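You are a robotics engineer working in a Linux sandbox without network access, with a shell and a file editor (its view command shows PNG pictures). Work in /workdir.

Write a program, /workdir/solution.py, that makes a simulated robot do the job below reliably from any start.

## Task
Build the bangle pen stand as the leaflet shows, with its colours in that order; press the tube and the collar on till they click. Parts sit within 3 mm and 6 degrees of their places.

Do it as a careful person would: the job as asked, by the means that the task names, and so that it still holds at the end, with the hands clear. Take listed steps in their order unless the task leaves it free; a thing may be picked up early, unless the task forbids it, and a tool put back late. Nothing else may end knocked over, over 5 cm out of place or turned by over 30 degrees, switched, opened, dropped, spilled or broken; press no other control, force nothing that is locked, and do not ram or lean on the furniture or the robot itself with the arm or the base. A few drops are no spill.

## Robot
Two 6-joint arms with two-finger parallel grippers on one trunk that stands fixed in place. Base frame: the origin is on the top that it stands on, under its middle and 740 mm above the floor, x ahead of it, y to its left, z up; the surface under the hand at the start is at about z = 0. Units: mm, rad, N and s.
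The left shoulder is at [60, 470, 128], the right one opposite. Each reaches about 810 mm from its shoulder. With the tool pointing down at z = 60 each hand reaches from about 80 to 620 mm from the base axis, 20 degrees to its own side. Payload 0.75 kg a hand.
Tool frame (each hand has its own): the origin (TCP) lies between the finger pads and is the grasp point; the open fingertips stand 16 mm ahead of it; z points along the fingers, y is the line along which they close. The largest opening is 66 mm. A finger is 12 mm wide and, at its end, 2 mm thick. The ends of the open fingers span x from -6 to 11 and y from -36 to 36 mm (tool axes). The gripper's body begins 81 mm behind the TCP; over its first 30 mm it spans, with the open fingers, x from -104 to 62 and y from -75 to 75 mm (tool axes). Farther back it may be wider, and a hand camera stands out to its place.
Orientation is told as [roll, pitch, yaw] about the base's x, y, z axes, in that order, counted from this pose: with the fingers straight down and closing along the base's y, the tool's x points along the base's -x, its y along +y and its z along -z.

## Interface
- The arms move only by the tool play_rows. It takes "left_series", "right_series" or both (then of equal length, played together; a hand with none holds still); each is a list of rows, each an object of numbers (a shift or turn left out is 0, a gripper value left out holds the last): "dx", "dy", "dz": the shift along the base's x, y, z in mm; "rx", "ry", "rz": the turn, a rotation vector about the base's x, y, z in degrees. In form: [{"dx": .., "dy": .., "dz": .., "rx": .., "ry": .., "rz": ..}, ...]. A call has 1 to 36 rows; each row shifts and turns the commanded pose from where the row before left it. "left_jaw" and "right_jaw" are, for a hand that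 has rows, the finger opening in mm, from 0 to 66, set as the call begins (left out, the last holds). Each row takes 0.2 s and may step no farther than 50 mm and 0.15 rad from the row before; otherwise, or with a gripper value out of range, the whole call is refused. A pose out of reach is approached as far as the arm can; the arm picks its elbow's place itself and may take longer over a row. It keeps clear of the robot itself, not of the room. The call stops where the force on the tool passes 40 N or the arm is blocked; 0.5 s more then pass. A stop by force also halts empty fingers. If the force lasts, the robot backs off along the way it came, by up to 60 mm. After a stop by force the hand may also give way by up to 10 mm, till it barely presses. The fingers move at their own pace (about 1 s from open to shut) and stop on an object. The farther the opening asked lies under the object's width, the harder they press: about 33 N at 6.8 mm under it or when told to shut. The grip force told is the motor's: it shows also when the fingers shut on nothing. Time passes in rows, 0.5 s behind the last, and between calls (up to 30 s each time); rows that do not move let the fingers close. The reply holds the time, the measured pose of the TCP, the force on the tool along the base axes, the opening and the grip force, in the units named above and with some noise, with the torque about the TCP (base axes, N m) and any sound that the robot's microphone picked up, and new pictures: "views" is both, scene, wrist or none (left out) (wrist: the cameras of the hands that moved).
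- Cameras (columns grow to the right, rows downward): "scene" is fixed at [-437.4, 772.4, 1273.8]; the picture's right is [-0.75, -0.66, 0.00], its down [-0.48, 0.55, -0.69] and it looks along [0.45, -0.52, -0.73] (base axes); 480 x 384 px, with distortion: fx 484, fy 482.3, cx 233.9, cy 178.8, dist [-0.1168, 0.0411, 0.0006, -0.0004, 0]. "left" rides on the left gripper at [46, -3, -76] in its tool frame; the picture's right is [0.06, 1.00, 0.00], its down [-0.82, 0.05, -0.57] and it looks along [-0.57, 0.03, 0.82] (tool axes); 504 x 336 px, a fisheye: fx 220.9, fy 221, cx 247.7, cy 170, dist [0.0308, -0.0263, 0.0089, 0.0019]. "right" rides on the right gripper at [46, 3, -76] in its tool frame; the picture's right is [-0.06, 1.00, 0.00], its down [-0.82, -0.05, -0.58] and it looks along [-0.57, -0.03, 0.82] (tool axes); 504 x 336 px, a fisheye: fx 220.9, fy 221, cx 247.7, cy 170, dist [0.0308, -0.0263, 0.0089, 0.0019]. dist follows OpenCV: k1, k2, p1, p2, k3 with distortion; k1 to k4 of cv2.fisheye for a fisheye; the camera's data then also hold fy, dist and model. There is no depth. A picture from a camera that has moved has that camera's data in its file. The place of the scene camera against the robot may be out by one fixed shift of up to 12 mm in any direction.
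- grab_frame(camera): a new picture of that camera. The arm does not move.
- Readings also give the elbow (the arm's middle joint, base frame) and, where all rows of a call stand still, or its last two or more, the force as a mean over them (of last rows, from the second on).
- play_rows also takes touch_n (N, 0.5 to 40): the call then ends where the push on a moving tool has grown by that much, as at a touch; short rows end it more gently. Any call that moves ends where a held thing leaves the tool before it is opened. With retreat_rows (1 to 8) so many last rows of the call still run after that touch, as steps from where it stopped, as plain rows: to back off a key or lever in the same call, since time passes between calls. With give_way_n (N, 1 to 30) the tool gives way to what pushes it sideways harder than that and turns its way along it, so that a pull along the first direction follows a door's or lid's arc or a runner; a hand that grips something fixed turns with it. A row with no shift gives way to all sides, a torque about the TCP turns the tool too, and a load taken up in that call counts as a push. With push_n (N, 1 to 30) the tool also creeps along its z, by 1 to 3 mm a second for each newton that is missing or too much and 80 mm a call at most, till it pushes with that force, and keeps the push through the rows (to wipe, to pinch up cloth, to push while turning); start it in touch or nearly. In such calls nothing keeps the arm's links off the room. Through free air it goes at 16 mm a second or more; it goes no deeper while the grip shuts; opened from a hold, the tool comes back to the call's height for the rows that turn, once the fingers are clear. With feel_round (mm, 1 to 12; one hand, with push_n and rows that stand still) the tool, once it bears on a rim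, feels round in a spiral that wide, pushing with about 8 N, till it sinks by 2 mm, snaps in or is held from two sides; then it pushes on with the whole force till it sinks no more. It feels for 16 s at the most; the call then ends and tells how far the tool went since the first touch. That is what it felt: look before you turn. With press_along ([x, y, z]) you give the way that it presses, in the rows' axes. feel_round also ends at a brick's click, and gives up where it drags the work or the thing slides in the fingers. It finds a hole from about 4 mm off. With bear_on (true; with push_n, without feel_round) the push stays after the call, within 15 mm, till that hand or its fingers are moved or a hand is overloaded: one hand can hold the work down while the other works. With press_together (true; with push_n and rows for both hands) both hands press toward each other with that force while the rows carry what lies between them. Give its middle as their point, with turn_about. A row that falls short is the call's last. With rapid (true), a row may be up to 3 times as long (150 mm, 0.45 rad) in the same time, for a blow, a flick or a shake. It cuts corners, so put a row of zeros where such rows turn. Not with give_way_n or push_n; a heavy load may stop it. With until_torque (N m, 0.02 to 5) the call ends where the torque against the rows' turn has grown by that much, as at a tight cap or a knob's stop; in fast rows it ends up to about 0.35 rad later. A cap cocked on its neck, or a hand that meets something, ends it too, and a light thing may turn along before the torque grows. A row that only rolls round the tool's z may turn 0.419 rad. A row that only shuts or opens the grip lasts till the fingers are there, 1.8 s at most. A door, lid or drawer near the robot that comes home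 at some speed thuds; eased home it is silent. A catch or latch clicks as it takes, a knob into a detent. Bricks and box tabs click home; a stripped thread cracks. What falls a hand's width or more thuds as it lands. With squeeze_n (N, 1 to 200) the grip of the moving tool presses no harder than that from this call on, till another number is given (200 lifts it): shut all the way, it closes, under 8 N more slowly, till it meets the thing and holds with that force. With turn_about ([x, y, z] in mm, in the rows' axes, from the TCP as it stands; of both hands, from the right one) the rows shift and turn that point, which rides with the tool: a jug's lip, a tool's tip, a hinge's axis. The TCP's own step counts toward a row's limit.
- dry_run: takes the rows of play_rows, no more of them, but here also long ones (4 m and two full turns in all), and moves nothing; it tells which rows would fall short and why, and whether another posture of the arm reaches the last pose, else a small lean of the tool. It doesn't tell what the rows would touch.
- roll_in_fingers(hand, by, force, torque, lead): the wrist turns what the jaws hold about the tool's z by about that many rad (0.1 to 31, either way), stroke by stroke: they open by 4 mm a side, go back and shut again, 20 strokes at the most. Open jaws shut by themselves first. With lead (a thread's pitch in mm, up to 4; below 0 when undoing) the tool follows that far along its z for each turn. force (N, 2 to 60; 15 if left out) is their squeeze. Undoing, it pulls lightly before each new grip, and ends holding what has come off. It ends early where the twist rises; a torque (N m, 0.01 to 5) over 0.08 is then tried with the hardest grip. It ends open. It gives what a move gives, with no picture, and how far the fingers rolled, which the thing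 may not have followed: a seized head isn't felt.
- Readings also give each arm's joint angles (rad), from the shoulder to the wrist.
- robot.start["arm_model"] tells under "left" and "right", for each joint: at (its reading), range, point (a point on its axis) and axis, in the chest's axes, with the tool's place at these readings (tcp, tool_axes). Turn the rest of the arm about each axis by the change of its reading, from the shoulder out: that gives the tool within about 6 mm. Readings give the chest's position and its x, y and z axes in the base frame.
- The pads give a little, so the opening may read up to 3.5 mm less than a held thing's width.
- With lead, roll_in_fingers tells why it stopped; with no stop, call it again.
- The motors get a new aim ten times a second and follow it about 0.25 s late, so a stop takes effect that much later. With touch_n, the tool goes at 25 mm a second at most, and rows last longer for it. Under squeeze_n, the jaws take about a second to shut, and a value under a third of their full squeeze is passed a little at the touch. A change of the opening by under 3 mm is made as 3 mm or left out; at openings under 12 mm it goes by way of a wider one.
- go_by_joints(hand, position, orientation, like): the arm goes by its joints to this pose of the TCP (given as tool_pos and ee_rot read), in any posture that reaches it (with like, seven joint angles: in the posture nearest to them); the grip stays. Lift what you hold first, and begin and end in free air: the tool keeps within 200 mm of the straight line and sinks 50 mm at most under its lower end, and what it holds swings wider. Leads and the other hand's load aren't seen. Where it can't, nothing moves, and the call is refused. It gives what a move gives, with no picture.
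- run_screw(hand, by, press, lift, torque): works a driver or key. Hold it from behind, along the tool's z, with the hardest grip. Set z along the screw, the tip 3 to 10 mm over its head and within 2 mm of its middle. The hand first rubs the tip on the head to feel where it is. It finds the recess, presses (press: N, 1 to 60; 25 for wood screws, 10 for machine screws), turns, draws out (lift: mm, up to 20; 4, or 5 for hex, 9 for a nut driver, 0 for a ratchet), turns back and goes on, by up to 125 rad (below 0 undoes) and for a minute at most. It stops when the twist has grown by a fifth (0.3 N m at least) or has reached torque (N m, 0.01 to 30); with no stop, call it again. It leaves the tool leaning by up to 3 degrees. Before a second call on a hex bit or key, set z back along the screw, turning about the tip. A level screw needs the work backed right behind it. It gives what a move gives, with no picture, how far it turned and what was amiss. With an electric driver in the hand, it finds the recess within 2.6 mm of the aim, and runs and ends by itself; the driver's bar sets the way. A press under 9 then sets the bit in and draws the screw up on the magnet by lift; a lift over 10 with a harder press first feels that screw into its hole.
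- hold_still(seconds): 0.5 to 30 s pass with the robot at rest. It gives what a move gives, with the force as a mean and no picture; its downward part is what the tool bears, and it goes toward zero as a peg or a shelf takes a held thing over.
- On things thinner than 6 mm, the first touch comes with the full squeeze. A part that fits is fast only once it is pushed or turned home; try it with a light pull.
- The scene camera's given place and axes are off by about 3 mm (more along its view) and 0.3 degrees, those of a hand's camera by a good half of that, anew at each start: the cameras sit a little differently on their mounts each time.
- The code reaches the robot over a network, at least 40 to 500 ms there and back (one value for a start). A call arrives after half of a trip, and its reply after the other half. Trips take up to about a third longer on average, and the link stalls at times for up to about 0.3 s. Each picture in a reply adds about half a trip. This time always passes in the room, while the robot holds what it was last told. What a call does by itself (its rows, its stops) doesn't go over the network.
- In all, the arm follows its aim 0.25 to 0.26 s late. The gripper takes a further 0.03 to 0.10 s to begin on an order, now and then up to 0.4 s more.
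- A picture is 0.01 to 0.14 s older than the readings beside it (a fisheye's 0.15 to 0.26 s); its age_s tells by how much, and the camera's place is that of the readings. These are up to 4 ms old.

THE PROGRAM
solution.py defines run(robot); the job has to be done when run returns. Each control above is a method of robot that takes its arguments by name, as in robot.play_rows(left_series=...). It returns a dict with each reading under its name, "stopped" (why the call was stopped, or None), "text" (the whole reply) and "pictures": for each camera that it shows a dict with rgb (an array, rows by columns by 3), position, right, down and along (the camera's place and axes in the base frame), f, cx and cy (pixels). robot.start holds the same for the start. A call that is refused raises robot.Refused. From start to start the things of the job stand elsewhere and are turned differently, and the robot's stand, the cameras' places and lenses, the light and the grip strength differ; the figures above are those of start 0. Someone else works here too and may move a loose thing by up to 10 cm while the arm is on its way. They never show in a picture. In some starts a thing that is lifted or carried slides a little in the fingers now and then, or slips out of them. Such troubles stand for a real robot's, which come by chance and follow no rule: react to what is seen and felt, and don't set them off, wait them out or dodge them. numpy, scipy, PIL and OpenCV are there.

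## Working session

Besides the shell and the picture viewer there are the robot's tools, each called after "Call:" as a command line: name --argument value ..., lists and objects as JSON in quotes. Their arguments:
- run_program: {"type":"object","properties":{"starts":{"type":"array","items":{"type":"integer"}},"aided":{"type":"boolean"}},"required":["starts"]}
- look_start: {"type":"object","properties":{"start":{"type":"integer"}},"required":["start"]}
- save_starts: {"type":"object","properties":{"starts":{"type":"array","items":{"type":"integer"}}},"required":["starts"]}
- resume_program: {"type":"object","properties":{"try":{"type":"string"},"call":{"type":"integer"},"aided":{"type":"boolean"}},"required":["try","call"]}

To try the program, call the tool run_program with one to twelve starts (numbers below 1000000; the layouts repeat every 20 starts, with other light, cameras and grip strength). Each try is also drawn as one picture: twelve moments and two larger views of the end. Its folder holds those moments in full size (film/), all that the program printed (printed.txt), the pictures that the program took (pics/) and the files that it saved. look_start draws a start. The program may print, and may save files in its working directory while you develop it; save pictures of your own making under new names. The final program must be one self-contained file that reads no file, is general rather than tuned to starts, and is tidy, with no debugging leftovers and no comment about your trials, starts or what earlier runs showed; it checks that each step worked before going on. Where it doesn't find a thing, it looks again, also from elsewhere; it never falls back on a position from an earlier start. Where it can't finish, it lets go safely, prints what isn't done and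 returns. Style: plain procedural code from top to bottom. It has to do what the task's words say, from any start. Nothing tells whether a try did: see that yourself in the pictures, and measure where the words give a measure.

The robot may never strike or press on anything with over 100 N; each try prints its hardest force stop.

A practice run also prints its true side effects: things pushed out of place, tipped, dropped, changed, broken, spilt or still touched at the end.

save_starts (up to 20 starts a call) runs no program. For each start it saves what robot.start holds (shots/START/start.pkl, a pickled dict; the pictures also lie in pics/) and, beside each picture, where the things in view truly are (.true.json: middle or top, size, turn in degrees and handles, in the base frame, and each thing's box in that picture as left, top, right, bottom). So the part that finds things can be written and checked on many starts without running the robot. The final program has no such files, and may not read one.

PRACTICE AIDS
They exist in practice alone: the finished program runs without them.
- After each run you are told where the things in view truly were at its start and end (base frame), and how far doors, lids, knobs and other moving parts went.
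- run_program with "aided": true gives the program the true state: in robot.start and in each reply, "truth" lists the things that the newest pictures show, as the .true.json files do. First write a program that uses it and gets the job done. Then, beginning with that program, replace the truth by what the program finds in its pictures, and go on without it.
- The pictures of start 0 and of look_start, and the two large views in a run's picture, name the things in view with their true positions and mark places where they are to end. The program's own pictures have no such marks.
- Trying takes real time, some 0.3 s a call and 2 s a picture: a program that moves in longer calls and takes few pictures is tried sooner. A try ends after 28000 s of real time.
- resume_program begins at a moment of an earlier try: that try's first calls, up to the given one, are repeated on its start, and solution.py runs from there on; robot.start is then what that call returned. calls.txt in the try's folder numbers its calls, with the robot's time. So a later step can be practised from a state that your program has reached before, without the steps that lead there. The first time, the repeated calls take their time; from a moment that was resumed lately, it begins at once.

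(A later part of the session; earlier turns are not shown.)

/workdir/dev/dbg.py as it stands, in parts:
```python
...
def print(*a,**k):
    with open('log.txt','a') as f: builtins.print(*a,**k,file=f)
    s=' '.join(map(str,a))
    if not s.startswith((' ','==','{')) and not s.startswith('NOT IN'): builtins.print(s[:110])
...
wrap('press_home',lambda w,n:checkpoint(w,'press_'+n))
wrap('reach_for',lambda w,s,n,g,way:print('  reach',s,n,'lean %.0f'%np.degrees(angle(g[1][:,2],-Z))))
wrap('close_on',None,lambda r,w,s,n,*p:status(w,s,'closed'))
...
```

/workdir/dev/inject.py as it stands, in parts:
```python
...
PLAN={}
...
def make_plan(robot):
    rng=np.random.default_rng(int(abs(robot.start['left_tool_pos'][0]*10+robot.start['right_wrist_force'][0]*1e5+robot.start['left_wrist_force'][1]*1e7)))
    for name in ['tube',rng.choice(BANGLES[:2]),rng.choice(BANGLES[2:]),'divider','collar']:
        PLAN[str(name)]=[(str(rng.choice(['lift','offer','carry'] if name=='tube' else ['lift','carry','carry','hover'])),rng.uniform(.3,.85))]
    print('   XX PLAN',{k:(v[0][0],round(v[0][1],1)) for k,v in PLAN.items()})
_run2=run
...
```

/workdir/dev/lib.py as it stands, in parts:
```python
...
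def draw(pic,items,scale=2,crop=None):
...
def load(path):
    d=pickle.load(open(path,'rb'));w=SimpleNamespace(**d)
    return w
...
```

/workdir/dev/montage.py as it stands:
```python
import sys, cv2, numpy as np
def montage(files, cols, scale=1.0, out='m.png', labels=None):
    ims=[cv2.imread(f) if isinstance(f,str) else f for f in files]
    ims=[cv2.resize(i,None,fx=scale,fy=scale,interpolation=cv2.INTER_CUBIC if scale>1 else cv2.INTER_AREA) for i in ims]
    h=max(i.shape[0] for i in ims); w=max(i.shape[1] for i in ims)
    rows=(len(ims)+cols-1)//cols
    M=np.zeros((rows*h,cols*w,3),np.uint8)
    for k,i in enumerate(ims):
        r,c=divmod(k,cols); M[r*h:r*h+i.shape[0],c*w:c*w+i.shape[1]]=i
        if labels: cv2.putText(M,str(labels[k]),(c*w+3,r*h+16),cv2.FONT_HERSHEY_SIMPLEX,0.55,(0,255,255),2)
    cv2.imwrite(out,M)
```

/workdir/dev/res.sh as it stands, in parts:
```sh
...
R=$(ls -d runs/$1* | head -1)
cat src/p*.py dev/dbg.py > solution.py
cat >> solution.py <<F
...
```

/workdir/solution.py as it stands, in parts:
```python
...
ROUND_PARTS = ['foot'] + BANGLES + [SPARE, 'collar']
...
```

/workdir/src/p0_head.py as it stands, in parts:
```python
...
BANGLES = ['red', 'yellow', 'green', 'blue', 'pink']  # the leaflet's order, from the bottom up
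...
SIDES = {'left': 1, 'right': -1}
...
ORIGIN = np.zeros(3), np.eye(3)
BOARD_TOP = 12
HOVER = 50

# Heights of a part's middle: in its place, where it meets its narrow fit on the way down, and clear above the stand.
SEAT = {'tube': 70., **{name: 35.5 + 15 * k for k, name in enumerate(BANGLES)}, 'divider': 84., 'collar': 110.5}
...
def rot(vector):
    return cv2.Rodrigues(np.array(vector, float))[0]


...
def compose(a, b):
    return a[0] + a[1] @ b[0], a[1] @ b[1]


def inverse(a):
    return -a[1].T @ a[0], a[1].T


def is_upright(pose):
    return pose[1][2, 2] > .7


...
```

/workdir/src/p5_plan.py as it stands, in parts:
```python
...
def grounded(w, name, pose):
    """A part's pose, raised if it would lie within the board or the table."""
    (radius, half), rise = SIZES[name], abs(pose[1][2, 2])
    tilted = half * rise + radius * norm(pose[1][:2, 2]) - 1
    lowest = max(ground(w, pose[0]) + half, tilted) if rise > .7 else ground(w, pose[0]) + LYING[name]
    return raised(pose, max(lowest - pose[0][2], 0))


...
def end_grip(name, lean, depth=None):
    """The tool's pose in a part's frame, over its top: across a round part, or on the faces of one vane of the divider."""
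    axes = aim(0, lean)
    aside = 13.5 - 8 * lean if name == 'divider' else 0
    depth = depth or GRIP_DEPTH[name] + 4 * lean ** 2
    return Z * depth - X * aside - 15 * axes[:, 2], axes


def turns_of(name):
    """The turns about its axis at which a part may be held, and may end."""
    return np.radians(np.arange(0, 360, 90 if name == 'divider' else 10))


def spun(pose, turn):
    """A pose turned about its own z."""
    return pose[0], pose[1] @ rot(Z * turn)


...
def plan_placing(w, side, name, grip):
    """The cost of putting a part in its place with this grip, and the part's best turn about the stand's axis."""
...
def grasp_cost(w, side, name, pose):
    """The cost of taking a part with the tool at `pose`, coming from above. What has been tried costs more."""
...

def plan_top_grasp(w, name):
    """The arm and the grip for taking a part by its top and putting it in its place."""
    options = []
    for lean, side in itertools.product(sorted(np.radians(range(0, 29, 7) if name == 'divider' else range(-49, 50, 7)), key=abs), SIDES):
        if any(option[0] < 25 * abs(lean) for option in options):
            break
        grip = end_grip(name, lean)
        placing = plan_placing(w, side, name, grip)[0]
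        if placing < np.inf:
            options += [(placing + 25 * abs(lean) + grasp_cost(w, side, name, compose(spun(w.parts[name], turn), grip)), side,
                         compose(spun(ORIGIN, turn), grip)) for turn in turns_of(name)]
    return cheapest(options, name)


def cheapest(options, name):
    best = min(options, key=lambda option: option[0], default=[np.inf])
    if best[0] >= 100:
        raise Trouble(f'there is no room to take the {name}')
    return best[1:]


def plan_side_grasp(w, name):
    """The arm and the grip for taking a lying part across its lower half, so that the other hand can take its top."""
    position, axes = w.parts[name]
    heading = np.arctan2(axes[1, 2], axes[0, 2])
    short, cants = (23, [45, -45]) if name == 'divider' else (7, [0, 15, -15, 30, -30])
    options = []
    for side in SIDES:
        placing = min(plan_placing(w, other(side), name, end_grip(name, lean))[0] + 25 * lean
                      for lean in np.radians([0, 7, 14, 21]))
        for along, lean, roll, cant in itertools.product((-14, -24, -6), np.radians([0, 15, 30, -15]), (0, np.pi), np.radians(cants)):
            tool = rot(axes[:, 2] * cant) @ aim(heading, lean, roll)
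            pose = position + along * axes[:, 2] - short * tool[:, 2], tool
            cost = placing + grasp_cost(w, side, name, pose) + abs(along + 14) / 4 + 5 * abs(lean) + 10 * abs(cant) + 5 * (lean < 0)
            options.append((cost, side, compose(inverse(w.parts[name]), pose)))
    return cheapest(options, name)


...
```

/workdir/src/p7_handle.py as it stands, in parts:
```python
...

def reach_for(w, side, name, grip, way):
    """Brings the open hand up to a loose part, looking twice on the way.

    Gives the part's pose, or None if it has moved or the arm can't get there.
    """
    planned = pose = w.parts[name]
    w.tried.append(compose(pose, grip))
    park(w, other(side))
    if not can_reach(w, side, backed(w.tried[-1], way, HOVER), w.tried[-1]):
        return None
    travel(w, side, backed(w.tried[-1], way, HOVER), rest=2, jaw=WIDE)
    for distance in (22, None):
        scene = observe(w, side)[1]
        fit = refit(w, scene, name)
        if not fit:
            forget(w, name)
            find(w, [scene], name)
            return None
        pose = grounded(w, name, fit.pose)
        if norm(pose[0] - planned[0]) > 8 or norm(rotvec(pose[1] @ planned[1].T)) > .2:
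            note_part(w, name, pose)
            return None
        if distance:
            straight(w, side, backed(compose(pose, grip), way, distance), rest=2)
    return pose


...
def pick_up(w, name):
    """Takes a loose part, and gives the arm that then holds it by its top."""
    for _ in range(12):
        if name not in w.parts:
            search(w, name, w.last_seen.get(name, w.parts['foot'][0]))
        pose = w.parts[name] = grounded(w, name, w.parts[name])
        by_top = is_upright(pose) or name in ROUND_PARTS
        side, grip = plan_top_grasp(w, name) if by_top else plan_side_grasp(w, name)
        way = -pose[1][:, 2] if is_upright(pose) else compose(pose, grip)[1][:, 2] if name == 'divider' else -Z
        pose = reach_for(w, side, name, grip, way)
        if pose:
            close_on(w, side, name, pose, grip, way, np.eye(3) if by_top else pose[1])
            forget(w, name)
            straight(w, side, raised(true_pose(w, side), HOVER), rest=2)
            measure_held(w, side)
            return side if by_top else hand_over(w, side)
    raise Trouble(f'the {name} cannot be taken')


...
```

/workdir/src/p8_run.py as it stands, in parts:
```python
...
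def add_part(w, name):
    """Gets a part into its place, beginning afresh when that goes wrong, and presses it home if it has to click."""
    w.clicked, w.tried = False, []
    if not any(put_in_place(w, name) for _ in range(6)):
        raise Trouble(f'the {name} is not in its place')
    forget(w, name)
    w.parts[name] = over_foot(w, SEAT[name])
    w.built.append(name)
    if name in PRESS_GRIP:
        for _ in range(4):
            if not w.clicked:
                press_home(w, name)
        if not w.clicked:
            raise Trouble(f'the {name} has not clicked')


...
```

```bash
cd /workdir && cat > dev/ed.py <<'E'
def sub(p,*pairs):
    s=open(p).read()
    for a,b in pairs:
        assert s.count(a)==1,(p,a,s.count(a))
        s=s.replace(a,b)
    open(p,'w').write(s)
def between(p,a,b=None):
    s=open(p).read();i=s.index(a)
    return s[i:s.index(b,i)] if b else s[i:]
E
python3 - <<'E'
import sys;sys.path.insert(0,'dev')
from ed import *
p='src/p5_plan.py'
sub(p,(between(p,'def plan_top_grasp','def cheapest'),'''def plan_top_grasp(w, name):
    """The part's pose, the arm and the grip for taking it by its top. Of a bangle on its edge, either face may be the top."""
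    faces = [w.parts[name]]
    if name in BANGLES and not is_upright(faces[0]):
        faces.append(compose(faces[0], (np.zeros(3), rot(X * np.pi))))
    leans = np.radians(range(0, 29, 7) if name == 'divider' else range(-49, 50, 7))
    options = []
    for lean, side in itertools.product(sorted(leans, key=abs), SIDES):
        if any(option[0] < 25 * abs(lean) for option in options):
            break
        placing = plan_placing(w, side, name, end_grip(name, lean))[0] + 25 * abs(lean)
        for face, turn in itertools.product(faces, turns_of(name)) if placing < np.inf else ():
            grip = compose(spun(ORIGIN, turn), end_grip(name, lean))
            options.append((placing + grasp_cost(w, side, name, compose(face, grip)), face, side, grip))
    return cheapest(options, name)


'''),
('''    """The arm and the grip for taking a lying part across its lower half, so that the other hand can take its top."""''',
 '''    """The part's pose, the arm and the grip for taking it across its lower half, so that the other hand can take its top."""'''),
("options.append((cost, side, compose(inverse(w.parts[name]), pose)))","options.append((cost, w.parts[name], side, compose(inverse(w.parts[name]), pose)))"))
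sub('src/p7_handle.py',("""        pose = w.parts[name] = grounded(w, name, w.parts[name])
        by_top = is_upright(pose) or name in ROUND_PARTS
        side, grip = plan_top_grasp(w, name) if by_top else plan_side_grasp(w, name)
""","""        w.parts[name] = grounded(w, name, w.parts[name])
        by_top = is_upright(w.parts[name]) or name in ROUND_PARTS
        pose, side, grip = plan_top_grasp(w, name) if by_top else plan_side_grasp(w, name)
"""),("pose = reach_for(w, side, name, grip, way)","pose = reach_for(w, side, name, pose, grip, way)"),
("def reach_for(w, side, name, grip, way):","def reach_for(w, side, name, planned, grip, way):"),
("""    planned = pose = w.parts[name]
    w.tried.append(compose(pose, grip))""","""    w.parts[name] = planned
    w.tried.append(compose(planned, grip))"""))
sub('dev/dbg.py',("lambda w,s,n,g,way:print('  reach'","lambda w,s,n,p,g,way:print('  reach'"))
p='dev/inject.py'
sub(p,(between(p,"    for name in ['tube'","    print('   XX PLAN'"),"""    for name,phase in [('tube','lift'),(rng.choice(BANGLES[:2]),'carry'),(rng.choice(BANGLES[2:]),'hover'),('divider','carry'),('collar','lift')]:
        PLAN[str(name)]=[(phase,rng.uniform(.3,.7))]
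"""))
sub('src/p8_run.py',("for _ in range(6))","for _ in range(ATTEMPTS))"))
sub('src/p0_head.py',("HOVER = 50\n","HOVER = 50\nATTEMPTS = 6\n"))
open('dev/inject.py','a').write('ATTEMPTS=3\n')
E
cat src/p*.py dev/dbg.py dev/inject.py > solution.py && python3 -c "import solution"
```

```text
(no output)
```

Call:
run_program --starts '[149,150,151,152]' --aided true

```text
start 149: the program crashed; ended at 1054 s after 528 calls; force stops 0; side effects: none; picture: runs/031_start149/film.png
truly, at the start (base frame, mm): red silk bangle middle [260.0, 226.0, 20.0], turned 93.0 degrees; yellow silk bangle middle [140.0, -23.0, 16.0], turned -118.0 degrees; green silk bangle middle [250.0, -70.0, 20.0], turned 105.0 degrees; blue silk bangle middle [164.0, 304.0, 17.0], turned 123.0 degrees; pink silk bangle middle [208.0, -246.0, 18.0], turned 39.0 degrees; card divider middle [279.0, 135.0, 58.0], turned 103.0 degrees; card tube middle [388.0, 113.0, 37.0], turned 166.0 degrees; pearl collar middle [404.0, -10.0, 18.0], turned 178.0 degrees; purple silk bangle middle [363.0, 240.0, 20.0], turned -90.0 degrees; round foot middle [253.0, 40.0, 25.0], turned -90.0 degrees; cream work board middle [293.0, 40.0, 10.0], turned -90.0 degrees; pen stand leaflet middle [572.0, 81.0, 133.0], turned -88.0 degrees
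truly, at the end (base frame, mm): red silk bangle middle [253.0, 40.0, 35.0], turned 146.0 degrees; yellow silk bangle middle [252.0, 39.0, 50.0], turned -128.0 degrees; green silk bangle middle [253.0, 39.0, 65.0], turned 144.0 degrees; blue silk bangle middle [253.0, 41.0, 80.0], turned 134.0 degrees; pink silk bangle middle [253.0, 41.0, 95.0], turned 0.0 degrees; card divider middle [253.0, 41.0, 84.0], turned -89.0 degrees; card tube middle [252.0, 40.0, 70.0], turned 0.0 degrees; pearl collar middle [258.0, 42.0, 115.0], turned 58.0 degrees; round foot middle [252.0, 40.0, 25.0], turned -87.0 degrees; cream work board middle [293.0, 40.0, 10.0], turned -90.0 degrees; purple silk bangle middle [363.0, 240.0, 20.0], turned -90.0 degrees
tube: the left arm was stopped: the held thing left the tool
tube: the tube is not in the hand
red: the left arm was stopped: the held thing left the tool
red: the red is not in the hand
green: the green is not in the hand
green: the green is not in the hand
divider: the left arm was stopped: the held thing left the tool
divider: the divider is not in the hand
collar: the right arm was stopped: the held thing left the tool
collar: the collar is not in the hand
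END calls 528 t 1053.7 built 8 MB 305 cpu 85
Traceback (most recent call last):
  File "solution.py", line 1722, in run
    make_plan(robot);_run2(robot)
                     ~~~~~^^^^^^^
  File "solution.py", line 1679, in run
    try: _run(robot)
         ~~~~^^^^^^^
  File "solution.py", line 1567, in run
    add_part(w, todo[0])
    ~~~~~~~~^^^^^^^^^^^^
  File "solution.py", line 1627, in g
    try: r=f(*a,**k)
           ~^^^^^^^^
  File "solution.py", line 1534, in add_part
    if not any(put_in_place(w, name) for _ in range(ATTEMPTS)):
           ~~~^^^^^^^^^^^^^^^^^^^^^^^^^^^^^^^^^^^^^^^^^^^^^^^^
  File "solution.py", line 1534, in <genexpr>
    if not any(put_in_place(w, name) for _ in range(ATTEMPTS)):
               ~~~~~~~~~~~~^^^^^^^^^
  File "solution.py", line 1521, in put_in_place
    side = pick_up(w, name)
  File "solution.py", line 1375, in pick_up
    pose = reach_for(w, side, name, pose, grip, way)
  File "solution.py", line 1627, in g
    try: r=f(*a,**k)
           ~^^^^^^^^
  File "solution.py", line 1325, in reach_for
    if not can_reach(w, side, backed(w.tried[-1], way, HOVER), w.tried[-1]):
           ~~~~~~~~~^^^^^^^^^^^^^^^^^^^^^^^^^^^^^^^^^^^^^^^^^^^^^^^^^^^^^^^
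  File "solution.py", line 793, in can_reach
    path = [forward(side, q) for a, b in zip(corners, corners[1:]) for q in np.linspace(a, b, 7)[1:]]
                                                                            ~~~~~~~~~~~^^^^^^^^^
TypeError: unsupported operand type(s) for -: 'NoneType' and 'float'

start 150: the program ran to its end; ended at 938 s after 429 calls; force stops 0; side effects: none; picture: runs/031_start150/film.png
truly, at the start (base frame, mm): red silk bangle middle [319.0, 163.0, 20.0], turned -153.0 degrees; yellow silk bangle middle [198.0, -253.0, 18.0], turned -119.0 degrees; green silk bangle middle [353.0, -205.0, 20.0], turned -90.0 degrees; blue silk bangle middle [187.0, 82.0, 15.0], turned 132.0 degrees; pink silk bangle middle [283.0, -280.0, 20.0], turned -90.0 degrees; card divider middle [400.0, -106.0, 58.0], turned 62.0 degrees; card tube middle [388.0, 61.0, 37.0], turned -157.0 degrees; pearl collar middle [432.0, -219.0, 18.0], turned 169.0 degrees; purple silk bangle middle [413.0, 140.0, 20.0], turned -90.0 degrees; round foot middle [303.0, -60.0, 25.0], turned -90.0 degrees; cream work board middle [343.0, -60.0, 10.0], turned -90.0 degrees; pen stand leaflet middle [616.0, -85.0, 133.0], turned -91.0 degrees
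truly, at the end (base frame, mm): red silk bangle middle [302.0, -61.0, 36.0], turned -161.0 degrees; yellow silk bangle middle [302.0, -61.0, 51.0], turned -111.0 degrees; green silk bangle middle [303.0, -61.0, 66.0], turned -62.0 degrees; blue silk bangle middle [302.0, -61.0, 81.0], turned 98.0 degrees; pink silk bangle middle [301.0, -60.0, 109.0], turned -53.0 degrees; card divider middle [384.0, -36.0, 28.0], turned -3.0 degrees; card tube middle [302.0, -60.0, 70.0], turned 160.0 degrees; pearl collar middle [432.0, -219.0, 18.0], turned 169.0 degrees; purple silk bangle middle [413.0, 140.0, 20.0], turned -90.0 degrees; round foot middle [302.0, -60.0, 25.0], turned -90.0 degrees; cream work board middle [343.0, -60.0, 10.0], turned -90.0 degrees; pen stand leaflet middle [616.0, -85.0, 133.0], turned -91.0 degrees
tube: the left arm was stopped: the held thing left the tool
tube: the tube is not in the hand
yellow: the right arm was stopped: the held thing left the tool
yellow: the yellow is not in the hand
pink: the pink is not in the hand
pink: the pink is not in the hand
divider: the right arm was stopped: the held thing left the tool
divider: the divider is not in the hand
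divider: the divider is not in the hand
divider: the divider is not in the hand
divider: the divider is not in the hand
Stopped: the divider is not in its place. Not done: divider, collar.
END calls 429 t 937.5 built 7 MB 302 cpu 70

start 151: the program ran to its end; ended at 186 s after 55 calls; force stops 0; side effects: none; picture: runs/031_start151/film.png
truly, at the start (base frame, mm): red silk bangle middle [331.0, 153.0, 20.0], turned 94.0 degrees; yellow silk bangle middle [174.0, -202.0, 14.0], turned 159.0 degrees; green silk bangle middle [353.0, -155.0, 20.0], turned -90.0 degrees; blue silk bangle middle [196.0, 183.0, 17.0], turned 36.0 degrees; pink silk bangle middle [268.0, -189.0, 20.0], turned -77.0 degrees; card divider middle [418.0, -24.0, 58.0], turned -33.0 degrees; card tube middle [471.0, 60.0, 37.0], turned -24.0 degrees; pearl collar middle [439.0, -195.0, 18.0], turned -73.0 degrees; round foot middle [303.0, -10.0, 25.0], turned -90.0 degrees; cream work board middle [343.0, -10.0, 10.0], turned -90.0 degrees; purple silk bangle middle [413.0, 190.0, 20.0], turned -90.0 degrees; pen stand leaflet middle [622.0, -27.0, 133.0], turned -89.0 degrees
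truly, at the end (base frame, mm): red silk bangle middle [331.0, 153.0, 20.0], turned 94.0 degrees; yellow silk bangle middle [174.0, -202.0, 14.0], turned 159.0 degrees; green silk bangle middle [353.0, -155.0, 20.0], turned -90.0 degrees; blue silk bangle middle [196.0, 183.0, 17.0], turned 36.0 degrees; pink silk bangle middle [268.0, -189.0, 20.0], turned -77.0 degrees; card divider middle [418.0, -24.0, 58.0], turned -33.0 degrees; card tube middle [506.0, 49.0, 24.0], turned 0.0 degrees; pearl collar middle [439.0, -195.0, 18.0], turned -73.0 degrees; purple silk bangle middle [413.0, 190.0, 20.0], turned -90.0 degrees; thin bangle middle [258.0, 670.0, 18.0], turned -90.0 degrees; thin bangle middle [356.0, 670.0, 18.0], turned -90.0 degrees; bangle rest middle [258.0, 670.0, 8.0], turned -90.0 degrees; round foot middle [303.0, -10.0, 25.0], turned -90.0 degrees; thin bangle middle [160.0, 670.0, 18.0], turned -90.0 degrees; cream work board middle [343.0, -10.0, 10.0], turned -90.0 degrees
tube: the left arm was stopped: the held thing left the tool
tube: the tube is not in the hand
tube: there is no room to take the tube
tube: there is no room to take the tube
Stopped: the tube is not in its place. Not done: tube, red, yellow, green, blue, pink, divider, collar.
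END calls 55 t 186.1 built 1 MB 295 cpu 21

start 152: the program ran to its end; ended at 176 s after 55 calls; force stops 0; side effects: none; picture: runs/031_start152/film.png
truly, at the start (base frame, mm): red silk bangle middle [303.0, 260.0, 20.0], turned -90.0 degrees; yellow silk bangle middle [169.0, 7.0, 8.0], turned -168.0 degrees; green silk bangle middle [317.0, -80.0, 20.0], turned -89.0 degrees; blue silk bangle middle [198.0, 121.0, 18.0], turned 100.0 degrees; pink silk bangle middle [191.0, -155.0, 16.0], turned 140.0 degrees; card divider middle [333.0, 151.0, 58.0], turned 125.0 degrees; card tube middle [468.0, 165.0, 37.0], turned -162.0 degrees; pearl collar middle [461.0, -123.0, 18.0], turned -19.0 degrees; round foot middle [303.0, 40.0, 25.0], turned -90.0 degrees; cream work board middle [343.0, 40.0, 10.0], turned -90.0 degrees; purple silk bangle middle [413.0, 240.0, 20.0], turned -90.0 degrees; pen stand leaflet middle [623.0, 68.0, 133.0], turned -93.0 degrees
truly, at the end (base frame, mm): red silk bangle middle [303.0, 260.0, 20.0], turned -90.0 degrees; yellow silk bangle middle [169.0, 7.0, 8.0], turned -168.0 degrees; green silk bangle middle [317.0, -80.0, 20.0], turned -89.0 degrees; blue silk bangle middle [198.0, 121.0, 18.0], turned 100.0 degrees; pink silk bangle middle [191.0, -155.0, 16.0], turned 140.0 degrees; card divider middle [333.0, 151.0, 58.0], turned 125.0 degrees; card tube middle [511.0, 178.0, 24.0], turned -180.0 degrees; pearl collar middle [461.0, -123.0, 18.0], turned -19.0 degrees; purple silk bangle middle [413.0, 240.0, 20.0], turned -90.0 degrees; round foot middle [303.0, 40.0, 25.0], turned -90.0 degrees; cream work board middle [343.0, 40.0, 10.0], turned -90.0 degrees; thin bangle middle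 [258.0, 720.0, 18.0], turned -90.0 degrees; thin bangle middle [356.0, 720.0, 18.0], turned -90.0 degrees; bangle rest middle [258.0, 720.0, 8.0], turned -90.0 degrees; thin bangle middle [160.0, 720.0, 18.0], turned -90.0 degrees
tube: the left arm was stopped: the held thing left the tool
tube: the tube is not in the hand
tube: there is no room to take the tube
tube: there is no room to take the tube
Stopped: the tube is not in its place. Not done: tube, red, yellow, green, blue, pink, divider, collar.
END calls 55 t 176.4 built 1 MB 295 cpu 19
```

```bash
cd /workdir && sed -n '/INJECT collar/,$p' runs/031_start149/log.txt | cut -c1-230 | grep -v glide | head -30; echo; grep -A14 "INJECT green\|INJECT divider" runs/031_start149/log.txt | grep -E "INJECT|inplace|SEARCH f|reach|held" | cut -c1-200
```

```text
   XX INJECT collar lift [399.1, -4.1, 79.2] ([405.0, -10.0, 18.0], 0, 177.0, [12.0, 23.0])
collar: the right arm was stopped: the held thing left the tool
   XX measure_held the collar is not in the hand
collar: the collar is not in the hand
   axis [-0.6 -0.7]
  [432] inplace collar False [ -0.6   0.5 106. ] [-0.9 -0.2 -0. ] m0.12 v0.99 ([405.0, -10.0, 18.0], 0, 177.0, [12.0, 23.0]) ([252.0, 40.0, 25.0], 0, -87.0, [12.0, 38.0])
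NOT IN PLACE collar 432
   axis [-0.3 -0.1]
  [435] inplace collar False [ -0.1   1.  112.9] [ 0.2  0.5 -0.6] m0.18 v0.99 ([405.0, -10.0, 18.0], 0, 177.0, [12.0, 23.0]) ([252.0, 40.0, 25.0], 0, -87.0, [12.0, 38.0])
NOT IN PLACE collar 435
  SEARCH collar [397.8 -17.   61.5]
  SEARCH found 437 [398.8 -17.   18.2] ax[-0.1 -0.  57.3] ([405.0, -10.0, 18.0], 0, 177.0, [12.0, 23.0])
  reach right collar lean 0
  [440] refit collar ('[399.2 -16.7  17.2] ax[ 0.2 -0.1 57.3]', array([ 0. ,  0.1, -0.3]), 0.82, 0.99) ([405.0, -10.0, 18.0], 0, 177.0, [12.0, 23.0])
  [442] refit collar ('[399.3 -16.6  16.7] ax[ 0.1  0.  57.3]', array([ 0. ,  0.3, -0.8]), 0.85, 0.99) ([405.0, -10.0, 18.0], 0, 177.0, [12.0, 23.0])
   closed [446] tcp [400.4 -14.9  36.1] lag [-2.5  2.   3.4] F [6.2, 8.8, 8.7] w 57.1 15.6
  [448] held r collar [ 1.5  0.2 18.8] ax[  0.2   0.7 -57.3] m0.78 v0.90 | rel [154.5 -50.8  65.9] ax[ 0.7 -0.8 57.3] w 57.0 ([408.0, -9.0, 66.0], 1, 177.0, [60.0, 72.0])
== checkpoint put_collar call 448 t 882.3
  [451] held r collar [ 0.5 -0.6 18.6] ax[ -0.9   0.4 -57.3] m0.84 v0.91 | rel [  2.2  -0.8 156.2] ax[-0.1  1.1 57.3] w 57.0 ([255.0, 39.0, 155.0], 2, 57.0, [148.0, 162.0])
   axis [-0.1 -0.5]
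  [453] held r collar [ 0.2 -0.6 18.8] ax[ -0.7   0.4 -57.3] m0.83 v0.91 | rel [ -0.1  -2.8 159.3] ax[-0.6  0.4 57.3] w 57.0 ([252.0, 37.0, 158.0], 2, 57.0, [152.0, 165.0])
   axis [-0.3 -0.3]
  [469] held r collar [ 0.4 -0.2 19.1] ax[ -1.1   0.7 -57.3] m0.66 v0.90 | rel [ -0.3   0.2 111.6] ax[-0.3 -0.2 57.3] w 57.1 ([252.0, 40.0, 111.0], 1, 57.0, [105.0, 117.0])
   !![474] right hand out of reach, approached as far as the arm can: row 1 (row 1: the arm is stretched; short by 30.0 mm and 0.035 rad)
   axis [1.4 2.3]
  [475] inplace collar False [  3.6   2.  108.9] [-0.6  1.2  1.2] m0.23 v0.99 ([258.0, 42.0, 115.0], 14, 58.0, [99.0, 130.0]) ([252.0, 40.0, 25.0], 0, -87.0, [12.0, 38.0])
NOT IN PLACE collar 475
   axis [-0.3 -0.5]
  [478] inplace collar False [  1.9   1.3 113.5] [-0.5  3.9  0.4] m0.24 v0.99 ([258.0, 42.0, 115.0], 14, 58.0, [99.0, 130.0]) ([252.0, 40.0, 25.0], 0, -87.0, [12.0, 38.0])
NOT IN PLACE collar 478

   XX INJECT green hover [245.7, 46.5, 142.6] ([252.0, 40.0, 66.0], 0, 144.0, [58.0, 73.0])
   XX measure_held the green is not in the hand
   XX measure_held the green is not in the hand
  [253] inplace green True 0.97 ([252.0, 40.0, 66.0], 0, 144.0, [58.0, 73.0]) ([252.0, 41.0, 25.0], 0, -87.0, [12.0, 38.0])
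  reach left blue lean 14
  [267] held l blue [-2.2 -1.1 12.6] ax[ 16.1  -1.3 -55. ] m0.84 v0.87 | rel [-84.7 261.6  71.5] ax[-17.6  13.5  52.8] w 58.0 ([165.0, 300.0, 70.0], 22, 131.0, [50.0, 89.0])
   XX INJECT divider carry [329.6, 232.3, 256.6] ([261.0, 282.0, 28.0], 90, 95.0, [-3.0, 59.0])
   XX put_on the left arm was stopped: the held thing left the tool
divider: the left arm was stopped: the held thing left the tool
   XX measure_held the divider is not in the hand
  [346] inplace divider False [-0.5 -0.7 84. ] [0. 0. 0.] m0.00 v0.96 ([261.0, 282.0, 28.0], 90, 95.0, [-3.0, 59.0]) ([252.0, 39.0, 25.0], 0, -87.0, [12.0, 38.0])
  [349] inplace divider False [-0.6 -0.  84. ] [0. 0. 0.] m0.00 v0.96 ([261.0, 282.0, 28.0], 90, 95.0, [-3.0, 59.0]) ([252.0, 39.0, 25.0], 0, -87.0, [12.0, 38.0])
  SEARCH found 352 [258.8 277.9  27.5] ax[-57.1  -5.   -0.7] ([261.0, 282.0, 28.0], 90, 95.0, [-3.0, 59.0])
  reach left divider lean 91
```

```bash
cd /workdir && sed -n '/INJECT pink/,$p' runs/031_start150/log.txt | cut -c1-200 | grep -v "axis\|NOT IN\|^divider" | head -42
```

```text
   XX INJECT pink hover [301.7, -60.6, 148.7] ([281.0, -54.0, 126.0], 4, -51.0, [116.0, 137.0])
   [299] glide 3.3 [ 5.1 -5.1  3.3]
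   XX measure_held the pink is not in the hand
pink: the pink is not in the hand
   XX measure_held the pink is not in the hand
pink: the pink is not in the hand
  [305] inplace pink True 0.49 ([301.0, -60.0, 109.0], 13, -54.0, [92.0, 125.0]) ([302.0, -60.0, 25.0], 0, -90.0, [12.0, 38.0])
== checkpoint divider call 305 t 647.1
  reach right divider lean 0
  [308] refit divider ('[ 393.8 -108.7   58.1] ax[ 0.1 -0.4 57.3]', array([-0.2,  0.6,  0.1]), 0.94, 0.99) ([400.0, -106.0, 58.0], 0, 62.0, [12.0, 104.0])
  [308] refit divider ('[ 393.8 -108.7   58.1] ax[ 0.1 -0.4 57.3]', array([-0.2,  0.6,  0.1]), 0.94, 0.99) ([400.0, -106.0, 58.0], 0, 62.0, [12.0, 104.0])
  [310] refit divider ('[ 393.7 -108.8   58.7] ax[ 0.2 -0.5 57.3]', array([-0.2,  0.5,  0.7]), 0.95, 0.99) ([400.0, -106.0, 58.0], 0, 62.0, [12.0, 104.0])
  [310] refit divider ('[ 393.7 -108.8   58.7] ax[ 0.2 -0.5 57.3]', array([-0.2,  0.5,  0.7]), 0.95, 0.99) ([400.0, -106.0, 58.0], 0, 62.0, [12.0, 104.0])
   [315] glide -0.1 [ 0.1  0.1 -0.1]
   closed [316] tcp [ 387.5 -121.1  105.9] lag [-4.6  3.8 10.2] F [3.5, 4.7, 8.6] w 0.0 27.9
  [318] held r divider [-13.5  -0.3  47. ] ax[  0.2   0.4 -57.3] m0.96 v0.50 | rel [ 97.  -46.1 112.3] ax[-0.1 -1.2 57.3] w 0.0 ([400.0, -105.0, 111.0], 1, 64.0, [65.0, 158.0])
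== checkpoint put_divider call 318 t 669.6
   !![320] heard: thud
   XX INJECT divider carry [308.5, -344.5, 242.8] ([310.0, -394.0, 16.0], 90, -53.0, [-15.0, 47.0])
   XX put_on the right arm was stopped: the held thing left the tool
   XX measure_held the divider is not in the hand
  [325] inplace divider False [-1.  -0.3 84. ] [0. 0. 0.] m0.00 v0.96 ([310.0, -394.0, 16.0], 90, -53.0, [-15.0, 47.0]) ([302.0, -60.0, 25.0], 0, -90.0, [12.0, 38.0])
  [328] inplace divider False [-1.1 -0.7 84. ] [0. 0. 0.] m0.00 v0.96 ([310.0, -394.0, 16.0], 90, -53.0, [-15.0, 47.0]) ([302.0, -60.0, 25.0], 0, -90.0, [12.0, 38.0])
  SEARCH divider [ 316.7 -345.7  194. ]
  SEARCH found 331 [ 302.  -396.6   15.4] ax[-45.9 -34.3  -1.9] ([310.0, -394.0, 16.0], 90, -53.0, [-15.0, 47.0])
  reach right divider lean 92
  [334] refit divider ('[ 300.9 -395.5   14.1] ax[-47.  -32.8  -1.3]', array([-1.1,  1.1, -1.4]), 0.83, 0.99) ([310.0, -394.0, 16.0], 90, -53.0, [-15.0, 47.0])
  [334] refit divider ('[ 300.9 -395.5   14.1] ax[-47.  -32.8  -1.3]', array([-1.1,  1.1, -1.4]), 0.83, 0.99) ([310.0, -394.0, 16.0], 90, -53.0, [-15.0, 47.0])
  [336] refit divider ('[ 301.1 -395.3   14.5] ax[-46.6 -33.3  -1. ]', array([-0.9,  1.3, -1. ]), 0.8, 0.99) ([310.0, -394.0, 16.0], 90, -53.0, [-15.0, 47.0])
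  [336] refit divider ('[ 301.1 -395.3   14.5] ax[-46.6 -33.3  -1. ]', array([-0.9,  1.3, -1. ]), 0.8, 0.99) ([310.0, -394.0, 16.0], 90, -53.0, [-15.0, 47.0])
   [341] glide -0.4 [-0.4  0.5  0.1]
   closed [342] tcp [ 321.1 -399.4   31.2] lag [-0.7 -1.3  3.7] F [1.1, -1.3, 3.4] w 1.0 28.0
  [344] held r divider [15.2 -0.2 19.5] ax[57.3  0.   0.3] m0.85 v0.52 | rel [   5.4 -335.    68. ] ax[-46.8 -33.1  -0.4] w 1.0 ([310.0, -393.0, 67.0], 90, -54.0, [36.0, 97.0])
  handover right
  [347] held r divider [13.8 -1.1 18.6] ax[57.3  0.2  0. ] m0.95 v0.53 | rel [-81.6  62.6 123.8] ax[23.7 42.  30.9] w 1.0 ([220.0, 2.0, 120.0], 56, 143.0, [72.0, 167.0])
   [358] glide -0.8 [-0.2 -1.2  0.3]
   closed [359] tcp [224.3  27.1 158.3] lag [-1.5 -1.8 10.6] F [-2.0, 0.5, 3.0] w 0.0 0.5
   XX measure_held the divider is not in the hand
  [365] held l divider [-21.6   4.6  45.4] ax[ 20.5  -9.6 -52.7] m0.81 v0.30 | rel [-72.6  75.7 109. ] ax[ 6.6 15.4 54.8] w 0.0 ([223.0, 19.0, 28.0], 90, 160.0, [-3.0, 59.0])
   [372] glide -1.2 [-0.2 -0.2 -1.2]
  [380] refit divider None ([223.0, 19.0, 28.0], 90, 160.0, [-3.0, 59.0])
  [380] inplace divider False [-0.7 -0.2 84. ] [0. 0. 0.] m0.00 v0.96 ([223.0, 19.0, 28.0], 90, 160.0, [-3.0, 59.0]) ([302.0, -60.0, 25.0], 0, -90.0, [12.0, 38.0])
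```

```bash
cd /workdir && python3 - <<'E'
import sys;sys.path.insert(0,'dev')
from lib import *
w=load('/workdir/runs/031_start150/log.pkl')
for n,k,kw,r in w.log:
    if 357<=n<=364:
        t=[t for t in r.get('truth') or [] if 'divider' in t['name']]
        print(n,{a:(len(b) if isinstance(b,list) else b) for a,b in kw.items()},r['left_width'],r['left_grip_force'],r['right_width'],r['right_grip_force'],t and (t[0]['centre'],t[0]['tilt']))
P=[p for p in w.pics if p.get('n',0) in range(347,364)]
print([p['n'] for p in P])
part=[n for n in w.notes if n[1]==347][0][5]
cv2.imwrite('m.png',np.hstack([draw(p,[('divider',part)],2)[90:,250:-250] for p in P[1:4]]))
w=load('/workdir/runs/031_start149/log.pkl')
for n,k,kw,r in w.log:
    if n in (450,451,452,453,454,455,469,470,471,472,473,474):
        t=[t for t in r.get('truth') or [] if 'collar' in t['name']]
        rows=kw['right_series'];print(n,len(rows),'dz %.1f'%sum(x.get('dz',0) for x in rows),kw.get('right_jaw',''),r['right_tool_pos'],np.array(r['right_joint angles'])[[1,3,5]],t and (t[0]['centre'],t[0]['tilt']))
E
```

```text
357 {'left_series': 3, 'views': 'none'} 16.1 0.1 1.0 27.6 ([220.0, 1.0, 116.0], 57)
358 {'left_series': 2, 'views': 'none'} 16.1 0.0 1.0 27.9 ([220.0, 1.0, 116.0], 57)
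359 {'squeeze_n': 15, 'left_jaw': 0.0, 'left_series': 3, 'views': 'none'} 0.0 0.5 1.0 27.8 ([220.0, 1.0, 115.0], 57)
360 {'right_series': 1, 'views': 'none'} 0.0 1.1 1.0 28.1 ([217.0, -1.0, 112.0], 58)
361 {'right_jaw': 16.0, 'right_series': 3, 'views': 'none'} 0.0 0.4 15.8 0.0 ([223.0, 19.0, 28.0], 90)
362 {'right_series': 5, 'views': 'none'} 0.0 0.3 15.8 0.0 ([223.0, 19.0, 28.0], 90)
363 {'left_series': 1, 'views': 'wrist'} 0.0 0.8 15.8 0.0 ([223.0, 19.0, 28.0], 90)
364 {'right_jaw': 66.0, 'right_series': 5, 'views': 'none'} 0.0 0.7 65.8 0.0 ([223.0, 19.0, 28.0], 90)
[347, 349, 351, 363]
450 12 dz -50.9  [249.3, 45.1, 177.4] [0.78 0.53 1.8 ] ([255.0, 40.0, 155.0], 2)
451 1 dz 0.0  [249.3, 45.1, 177.5] [0.78 0.53 1.8 ] ([255.0, 39.0, 155.0], 2)
452 3 dz 3.8  [246.5, 43.0, 181.0] [0.73 0.6  1.76] ([252.0, 37.0, 158.0], 2)
453 1 dz 0.0  [246.5, 43.0, 180.9] [0.73 0.61 1.76] ([252.0, 37.0, 158.0], 2)
454 7 dz -13.9  [247.6, 46.1, 182.2] [0.73 0.6  1.74] ([253.0, 41.0, 160.0], 2)
455 4 dz 5.7  [246.0, 43.4, 171.8] [0.72 0.66 1.72] ([251.0, 38.0, 149.0], 2)
469 1 dz 0.0  [246.3, 45.8, 133.7] [0.69 0.84 1.55] ([252.0, 40.0, 111.0], 1)
470 1 dz -1.6  [246.3, 45.8, 133.6] [0.69 0.85 1.55] ([252.0, 40.0, 111.0], 1)
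471 3 dz 6.8  [250.3, 47.1, 145.2] [0.71 0.77 1.6 ] ([256.0, 42.0, 123.0], 2)
472 2 dz 0.0 66.0 [250.9, 47.4, 145.4] [0.71 0.77 1.6 ] ([258.0, 42.0, 115.0], 14)
473 4 dz 46.1  [255.4, 49.0, 187.7] [0.9  0.27 1.94] ([258.0, 42.0, 115.0], 14)
474 36 dz 70.1 66.0 [255.7, 50.1, 181.3] [0.94 0.2  1.97] ([258.0, 42.0, 115.0], 14)
```

View /workdir/m.png

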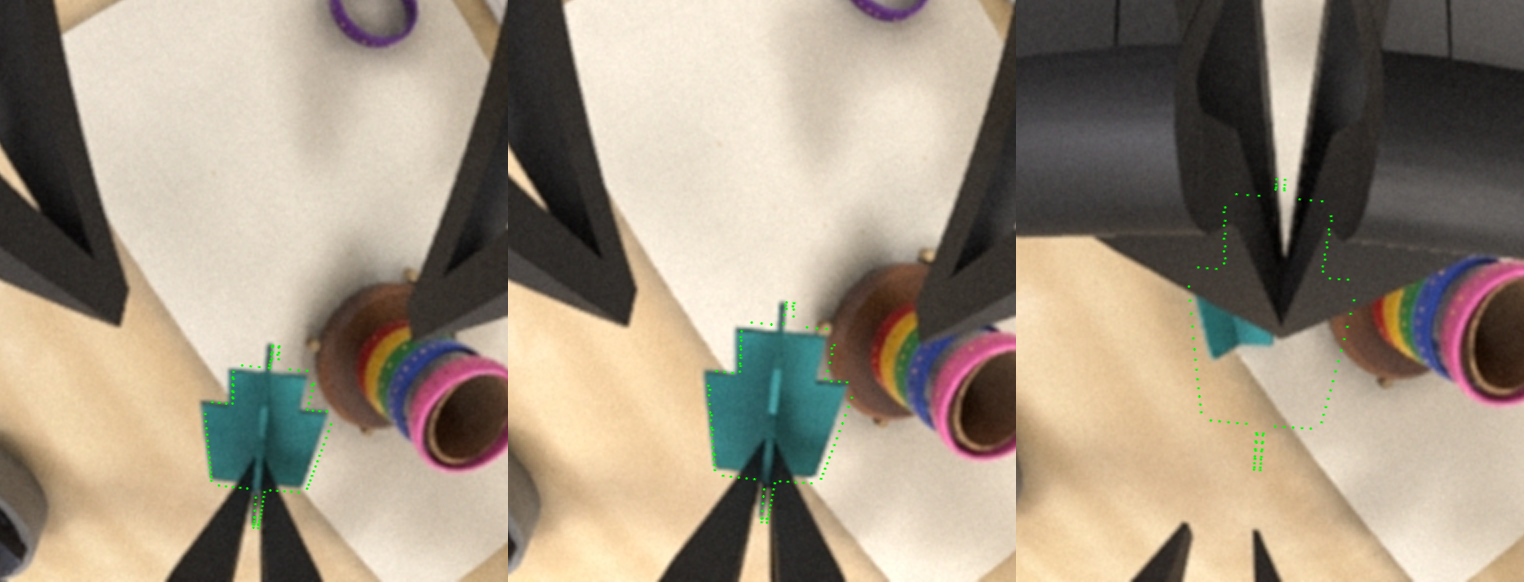

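```bash
cd /workdir && python3 - <<'E'
import sys;sys.path.insert(0,'dev')
from lib import *
w=load('/workdir/runs/031_start150/log.pkl')
print([(n,r['right_tool_pos']) for n,k,kw,r in w.log if n in(346,347,349,351,353,356,359)])
w=load('/workdir/runs/031_start149/log.pkl')
for n,k,kw,r in w.log:
    if n==474: print(r['text'][:420])
    if kw.get('left_jaw',1)==0 or kw.get('right_jaw',1)==0:
        s='left' if 'left_jaw' in kw else 'right';print((r[s+'_width'],r[s+'_grip_force']),end=' ')
print()
# does the summed command stay near the reading, also after out-of-reach replies?
import itertools
for d in sorted(glob.glob('/workdir/runs/0[23]*/log.pkl')):
    try: w=load(d)
    except Exception: continue
    N=[n for n,k,kw,r in w.log if k=='play_rows' and 'out of reach' in r['text']]
    if N: print(d.split('/')[-2],N[:6])
E
```

```text
[(346, [198.8, -12.9, 133.0]), (347, [198.8, -13.0, 132.7]), (349, [198.8, -13.9, 131.1]), (351, [198.9, -14.0, 130.2]), (353, [198.7, -14.2, 129.4]), (356, [199.0, -14.5, 128.7]), (359, [199.3, -14.6, 128.4])]
(46.8, 5.0) (0.0, 0.0) (47.5, 4.6) (48.6, 7.3) (57.3, 12.5) (0.0, 16.6) (57.8, 12.8) (57.5, 12.7) (57.3, 12.3) (0.0, 9.7) (58.0, 15.6) (58.2, 12.0) (1.0, 22.1) (0.0, 0.1) (0.8, 33.5) (0.8, 28.3) (58.0, 13.1) (0.0, 16.0) (57.1, 15.6) clock: 925.6
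left_tool_pos: [295.9, 363.9, 228.9]
left_ee_rot: [-0.007, -0.004, -0.405]
left_wrist_force: [1.0, 0.1, 0.2]
left_torque: [0.0, -0.03, 0.0]
left_width: 65.9
left_grip_force: 0.1
left_joint angles: [0.417, -0.333, 0.0, 1.913, 0.007, 1.56, 0.012]
left_elbow: [21.9, 487.0, 431.2]
right_tool_pos: [255.7, 50.1, 181.3]
right_ee_rot: [0.025, -0.044, -0.34]
right_wrist_force: [1.5, 2.6, -3.7]
right_torque: [-0.1

024_start135 [209, 211, 228, 231, 242, 244]
030_start147 [817]
031_start149 [474]
```

```bash
cd /workdir && python3 - <<'E'
import sys;sys.path.insert(0,'dev')
from lib import *
for run,lo,hi in (('024_start135',207,216),('031_start149',472,481)):
    w=load(f'/workdir/runs/{run}/log.pkl');prev=None;off=np.zeros(3)
    for n,k,kw,r in w.log:
        if k=='play_rows' and 'right_series' in kw:
            p=np.array(r['right_tool_pos'])
            if lo<=n<=hi:
                d=np.array([sum(x.get(a,0) for x in kw['right_series']) for a in('dx','dy','dz')]);off=off+d-(p-prev)
                print(n,'cmd',d.round(),'moved',(p-prev).round(),'sum(cmd-moved)',off.round(),[l[:170] for l in r['text'].split('\n') if 'reach' in l])
            prev=p
E
```

```text
207 cmd [0 0 0] moved [-0. -0.  0.] sum(cmd-moved) [0. 0. 0.] []
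208 cmd [  13. -222.  -12.] moved [  13. -223.   -4.] sum(cmd-moved) [-0.  1. -8.] []
209 cmd [-81.   9. -76.] moved [-78.   9. -72.] sum(cmd-moved) [ -3.   1. -12.] ["right hand out of reach, approached as far as the arm can: row 20 (row 20: the arm would meet the robot's body; short by 4.0 mm and 0.052 rad)"]
210 cmd [0 0 0] moved [-0.  0. -0.] sum(cmd-moved) [ -3.   1. -12.] []
211 cmd [  7.   3. -28.] moved [-0.  0. -0.] sum(cmd-moved) [  3.   4. -40.] ["right hand out of reach, approached as far as the arm can: row 1 (row 1: the arm would meet the robot's body; short by 7.0 mm and 0.017 rad)"]
212 cmd [0 0 0] moved [-0.  0. -0.] sum(cmd-moved) [  3.   4. -39.] []
213 cmd [-4. -2. -8.] moved [0. 0. 0.] sum(cmd-moved) [ -0.   2. -48.] []
214 cmd [-4. -2. -7.] moved [ 0.  0. -0.] sum(cmd-moved) [ -4.  -0. -55.] []
215 cmd [0 0 0] moved [-0.  0.  0.] sum(cmd-moved) [ -4.  -0. -55.] []
216 cmd [  9.   5. 103.] moved [ 7.  4. 98.] sum(cmd-moved) [ -2.   0. -49.] []
472 cmd [0 0 0] moved [1. 0. 0.] sum(cmd-moved) [-1. -0. -0.] []
473 cmd [ 5.  3. 46.] moved [ 4.  2. 42.] sum(cmd-moved) [-1.  1.  4.] []
474 cmd [-10. -90.  70.] moved [ 0.  1. -6.] sum(cmd-moved) [-11. -90.  80.] ['right hand out of reach, approached as far as the arm can: row 1 (row 1: the arm is stretched; short by 30.0 mm and 0.035 rad)']
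475 cmd [0 0 0] moved [ 0. -0. -1.] sum(cmd-moved) [-11. -90.  82.] []
476 cmd [  41. -413.   47.] moved [  41. -413.   64.] sum(cmd-moved) [-12. -90.  64.] []
480 cmd [ 79. 324. -32.] moved [ 78. 320. -38.] sum(cmd-moved) [-11. -86.  70.] []
481 cmd [0 0 0] moved [0. 0. 0.] sum(cmd-moved) [-11. -86.  70.] []
```

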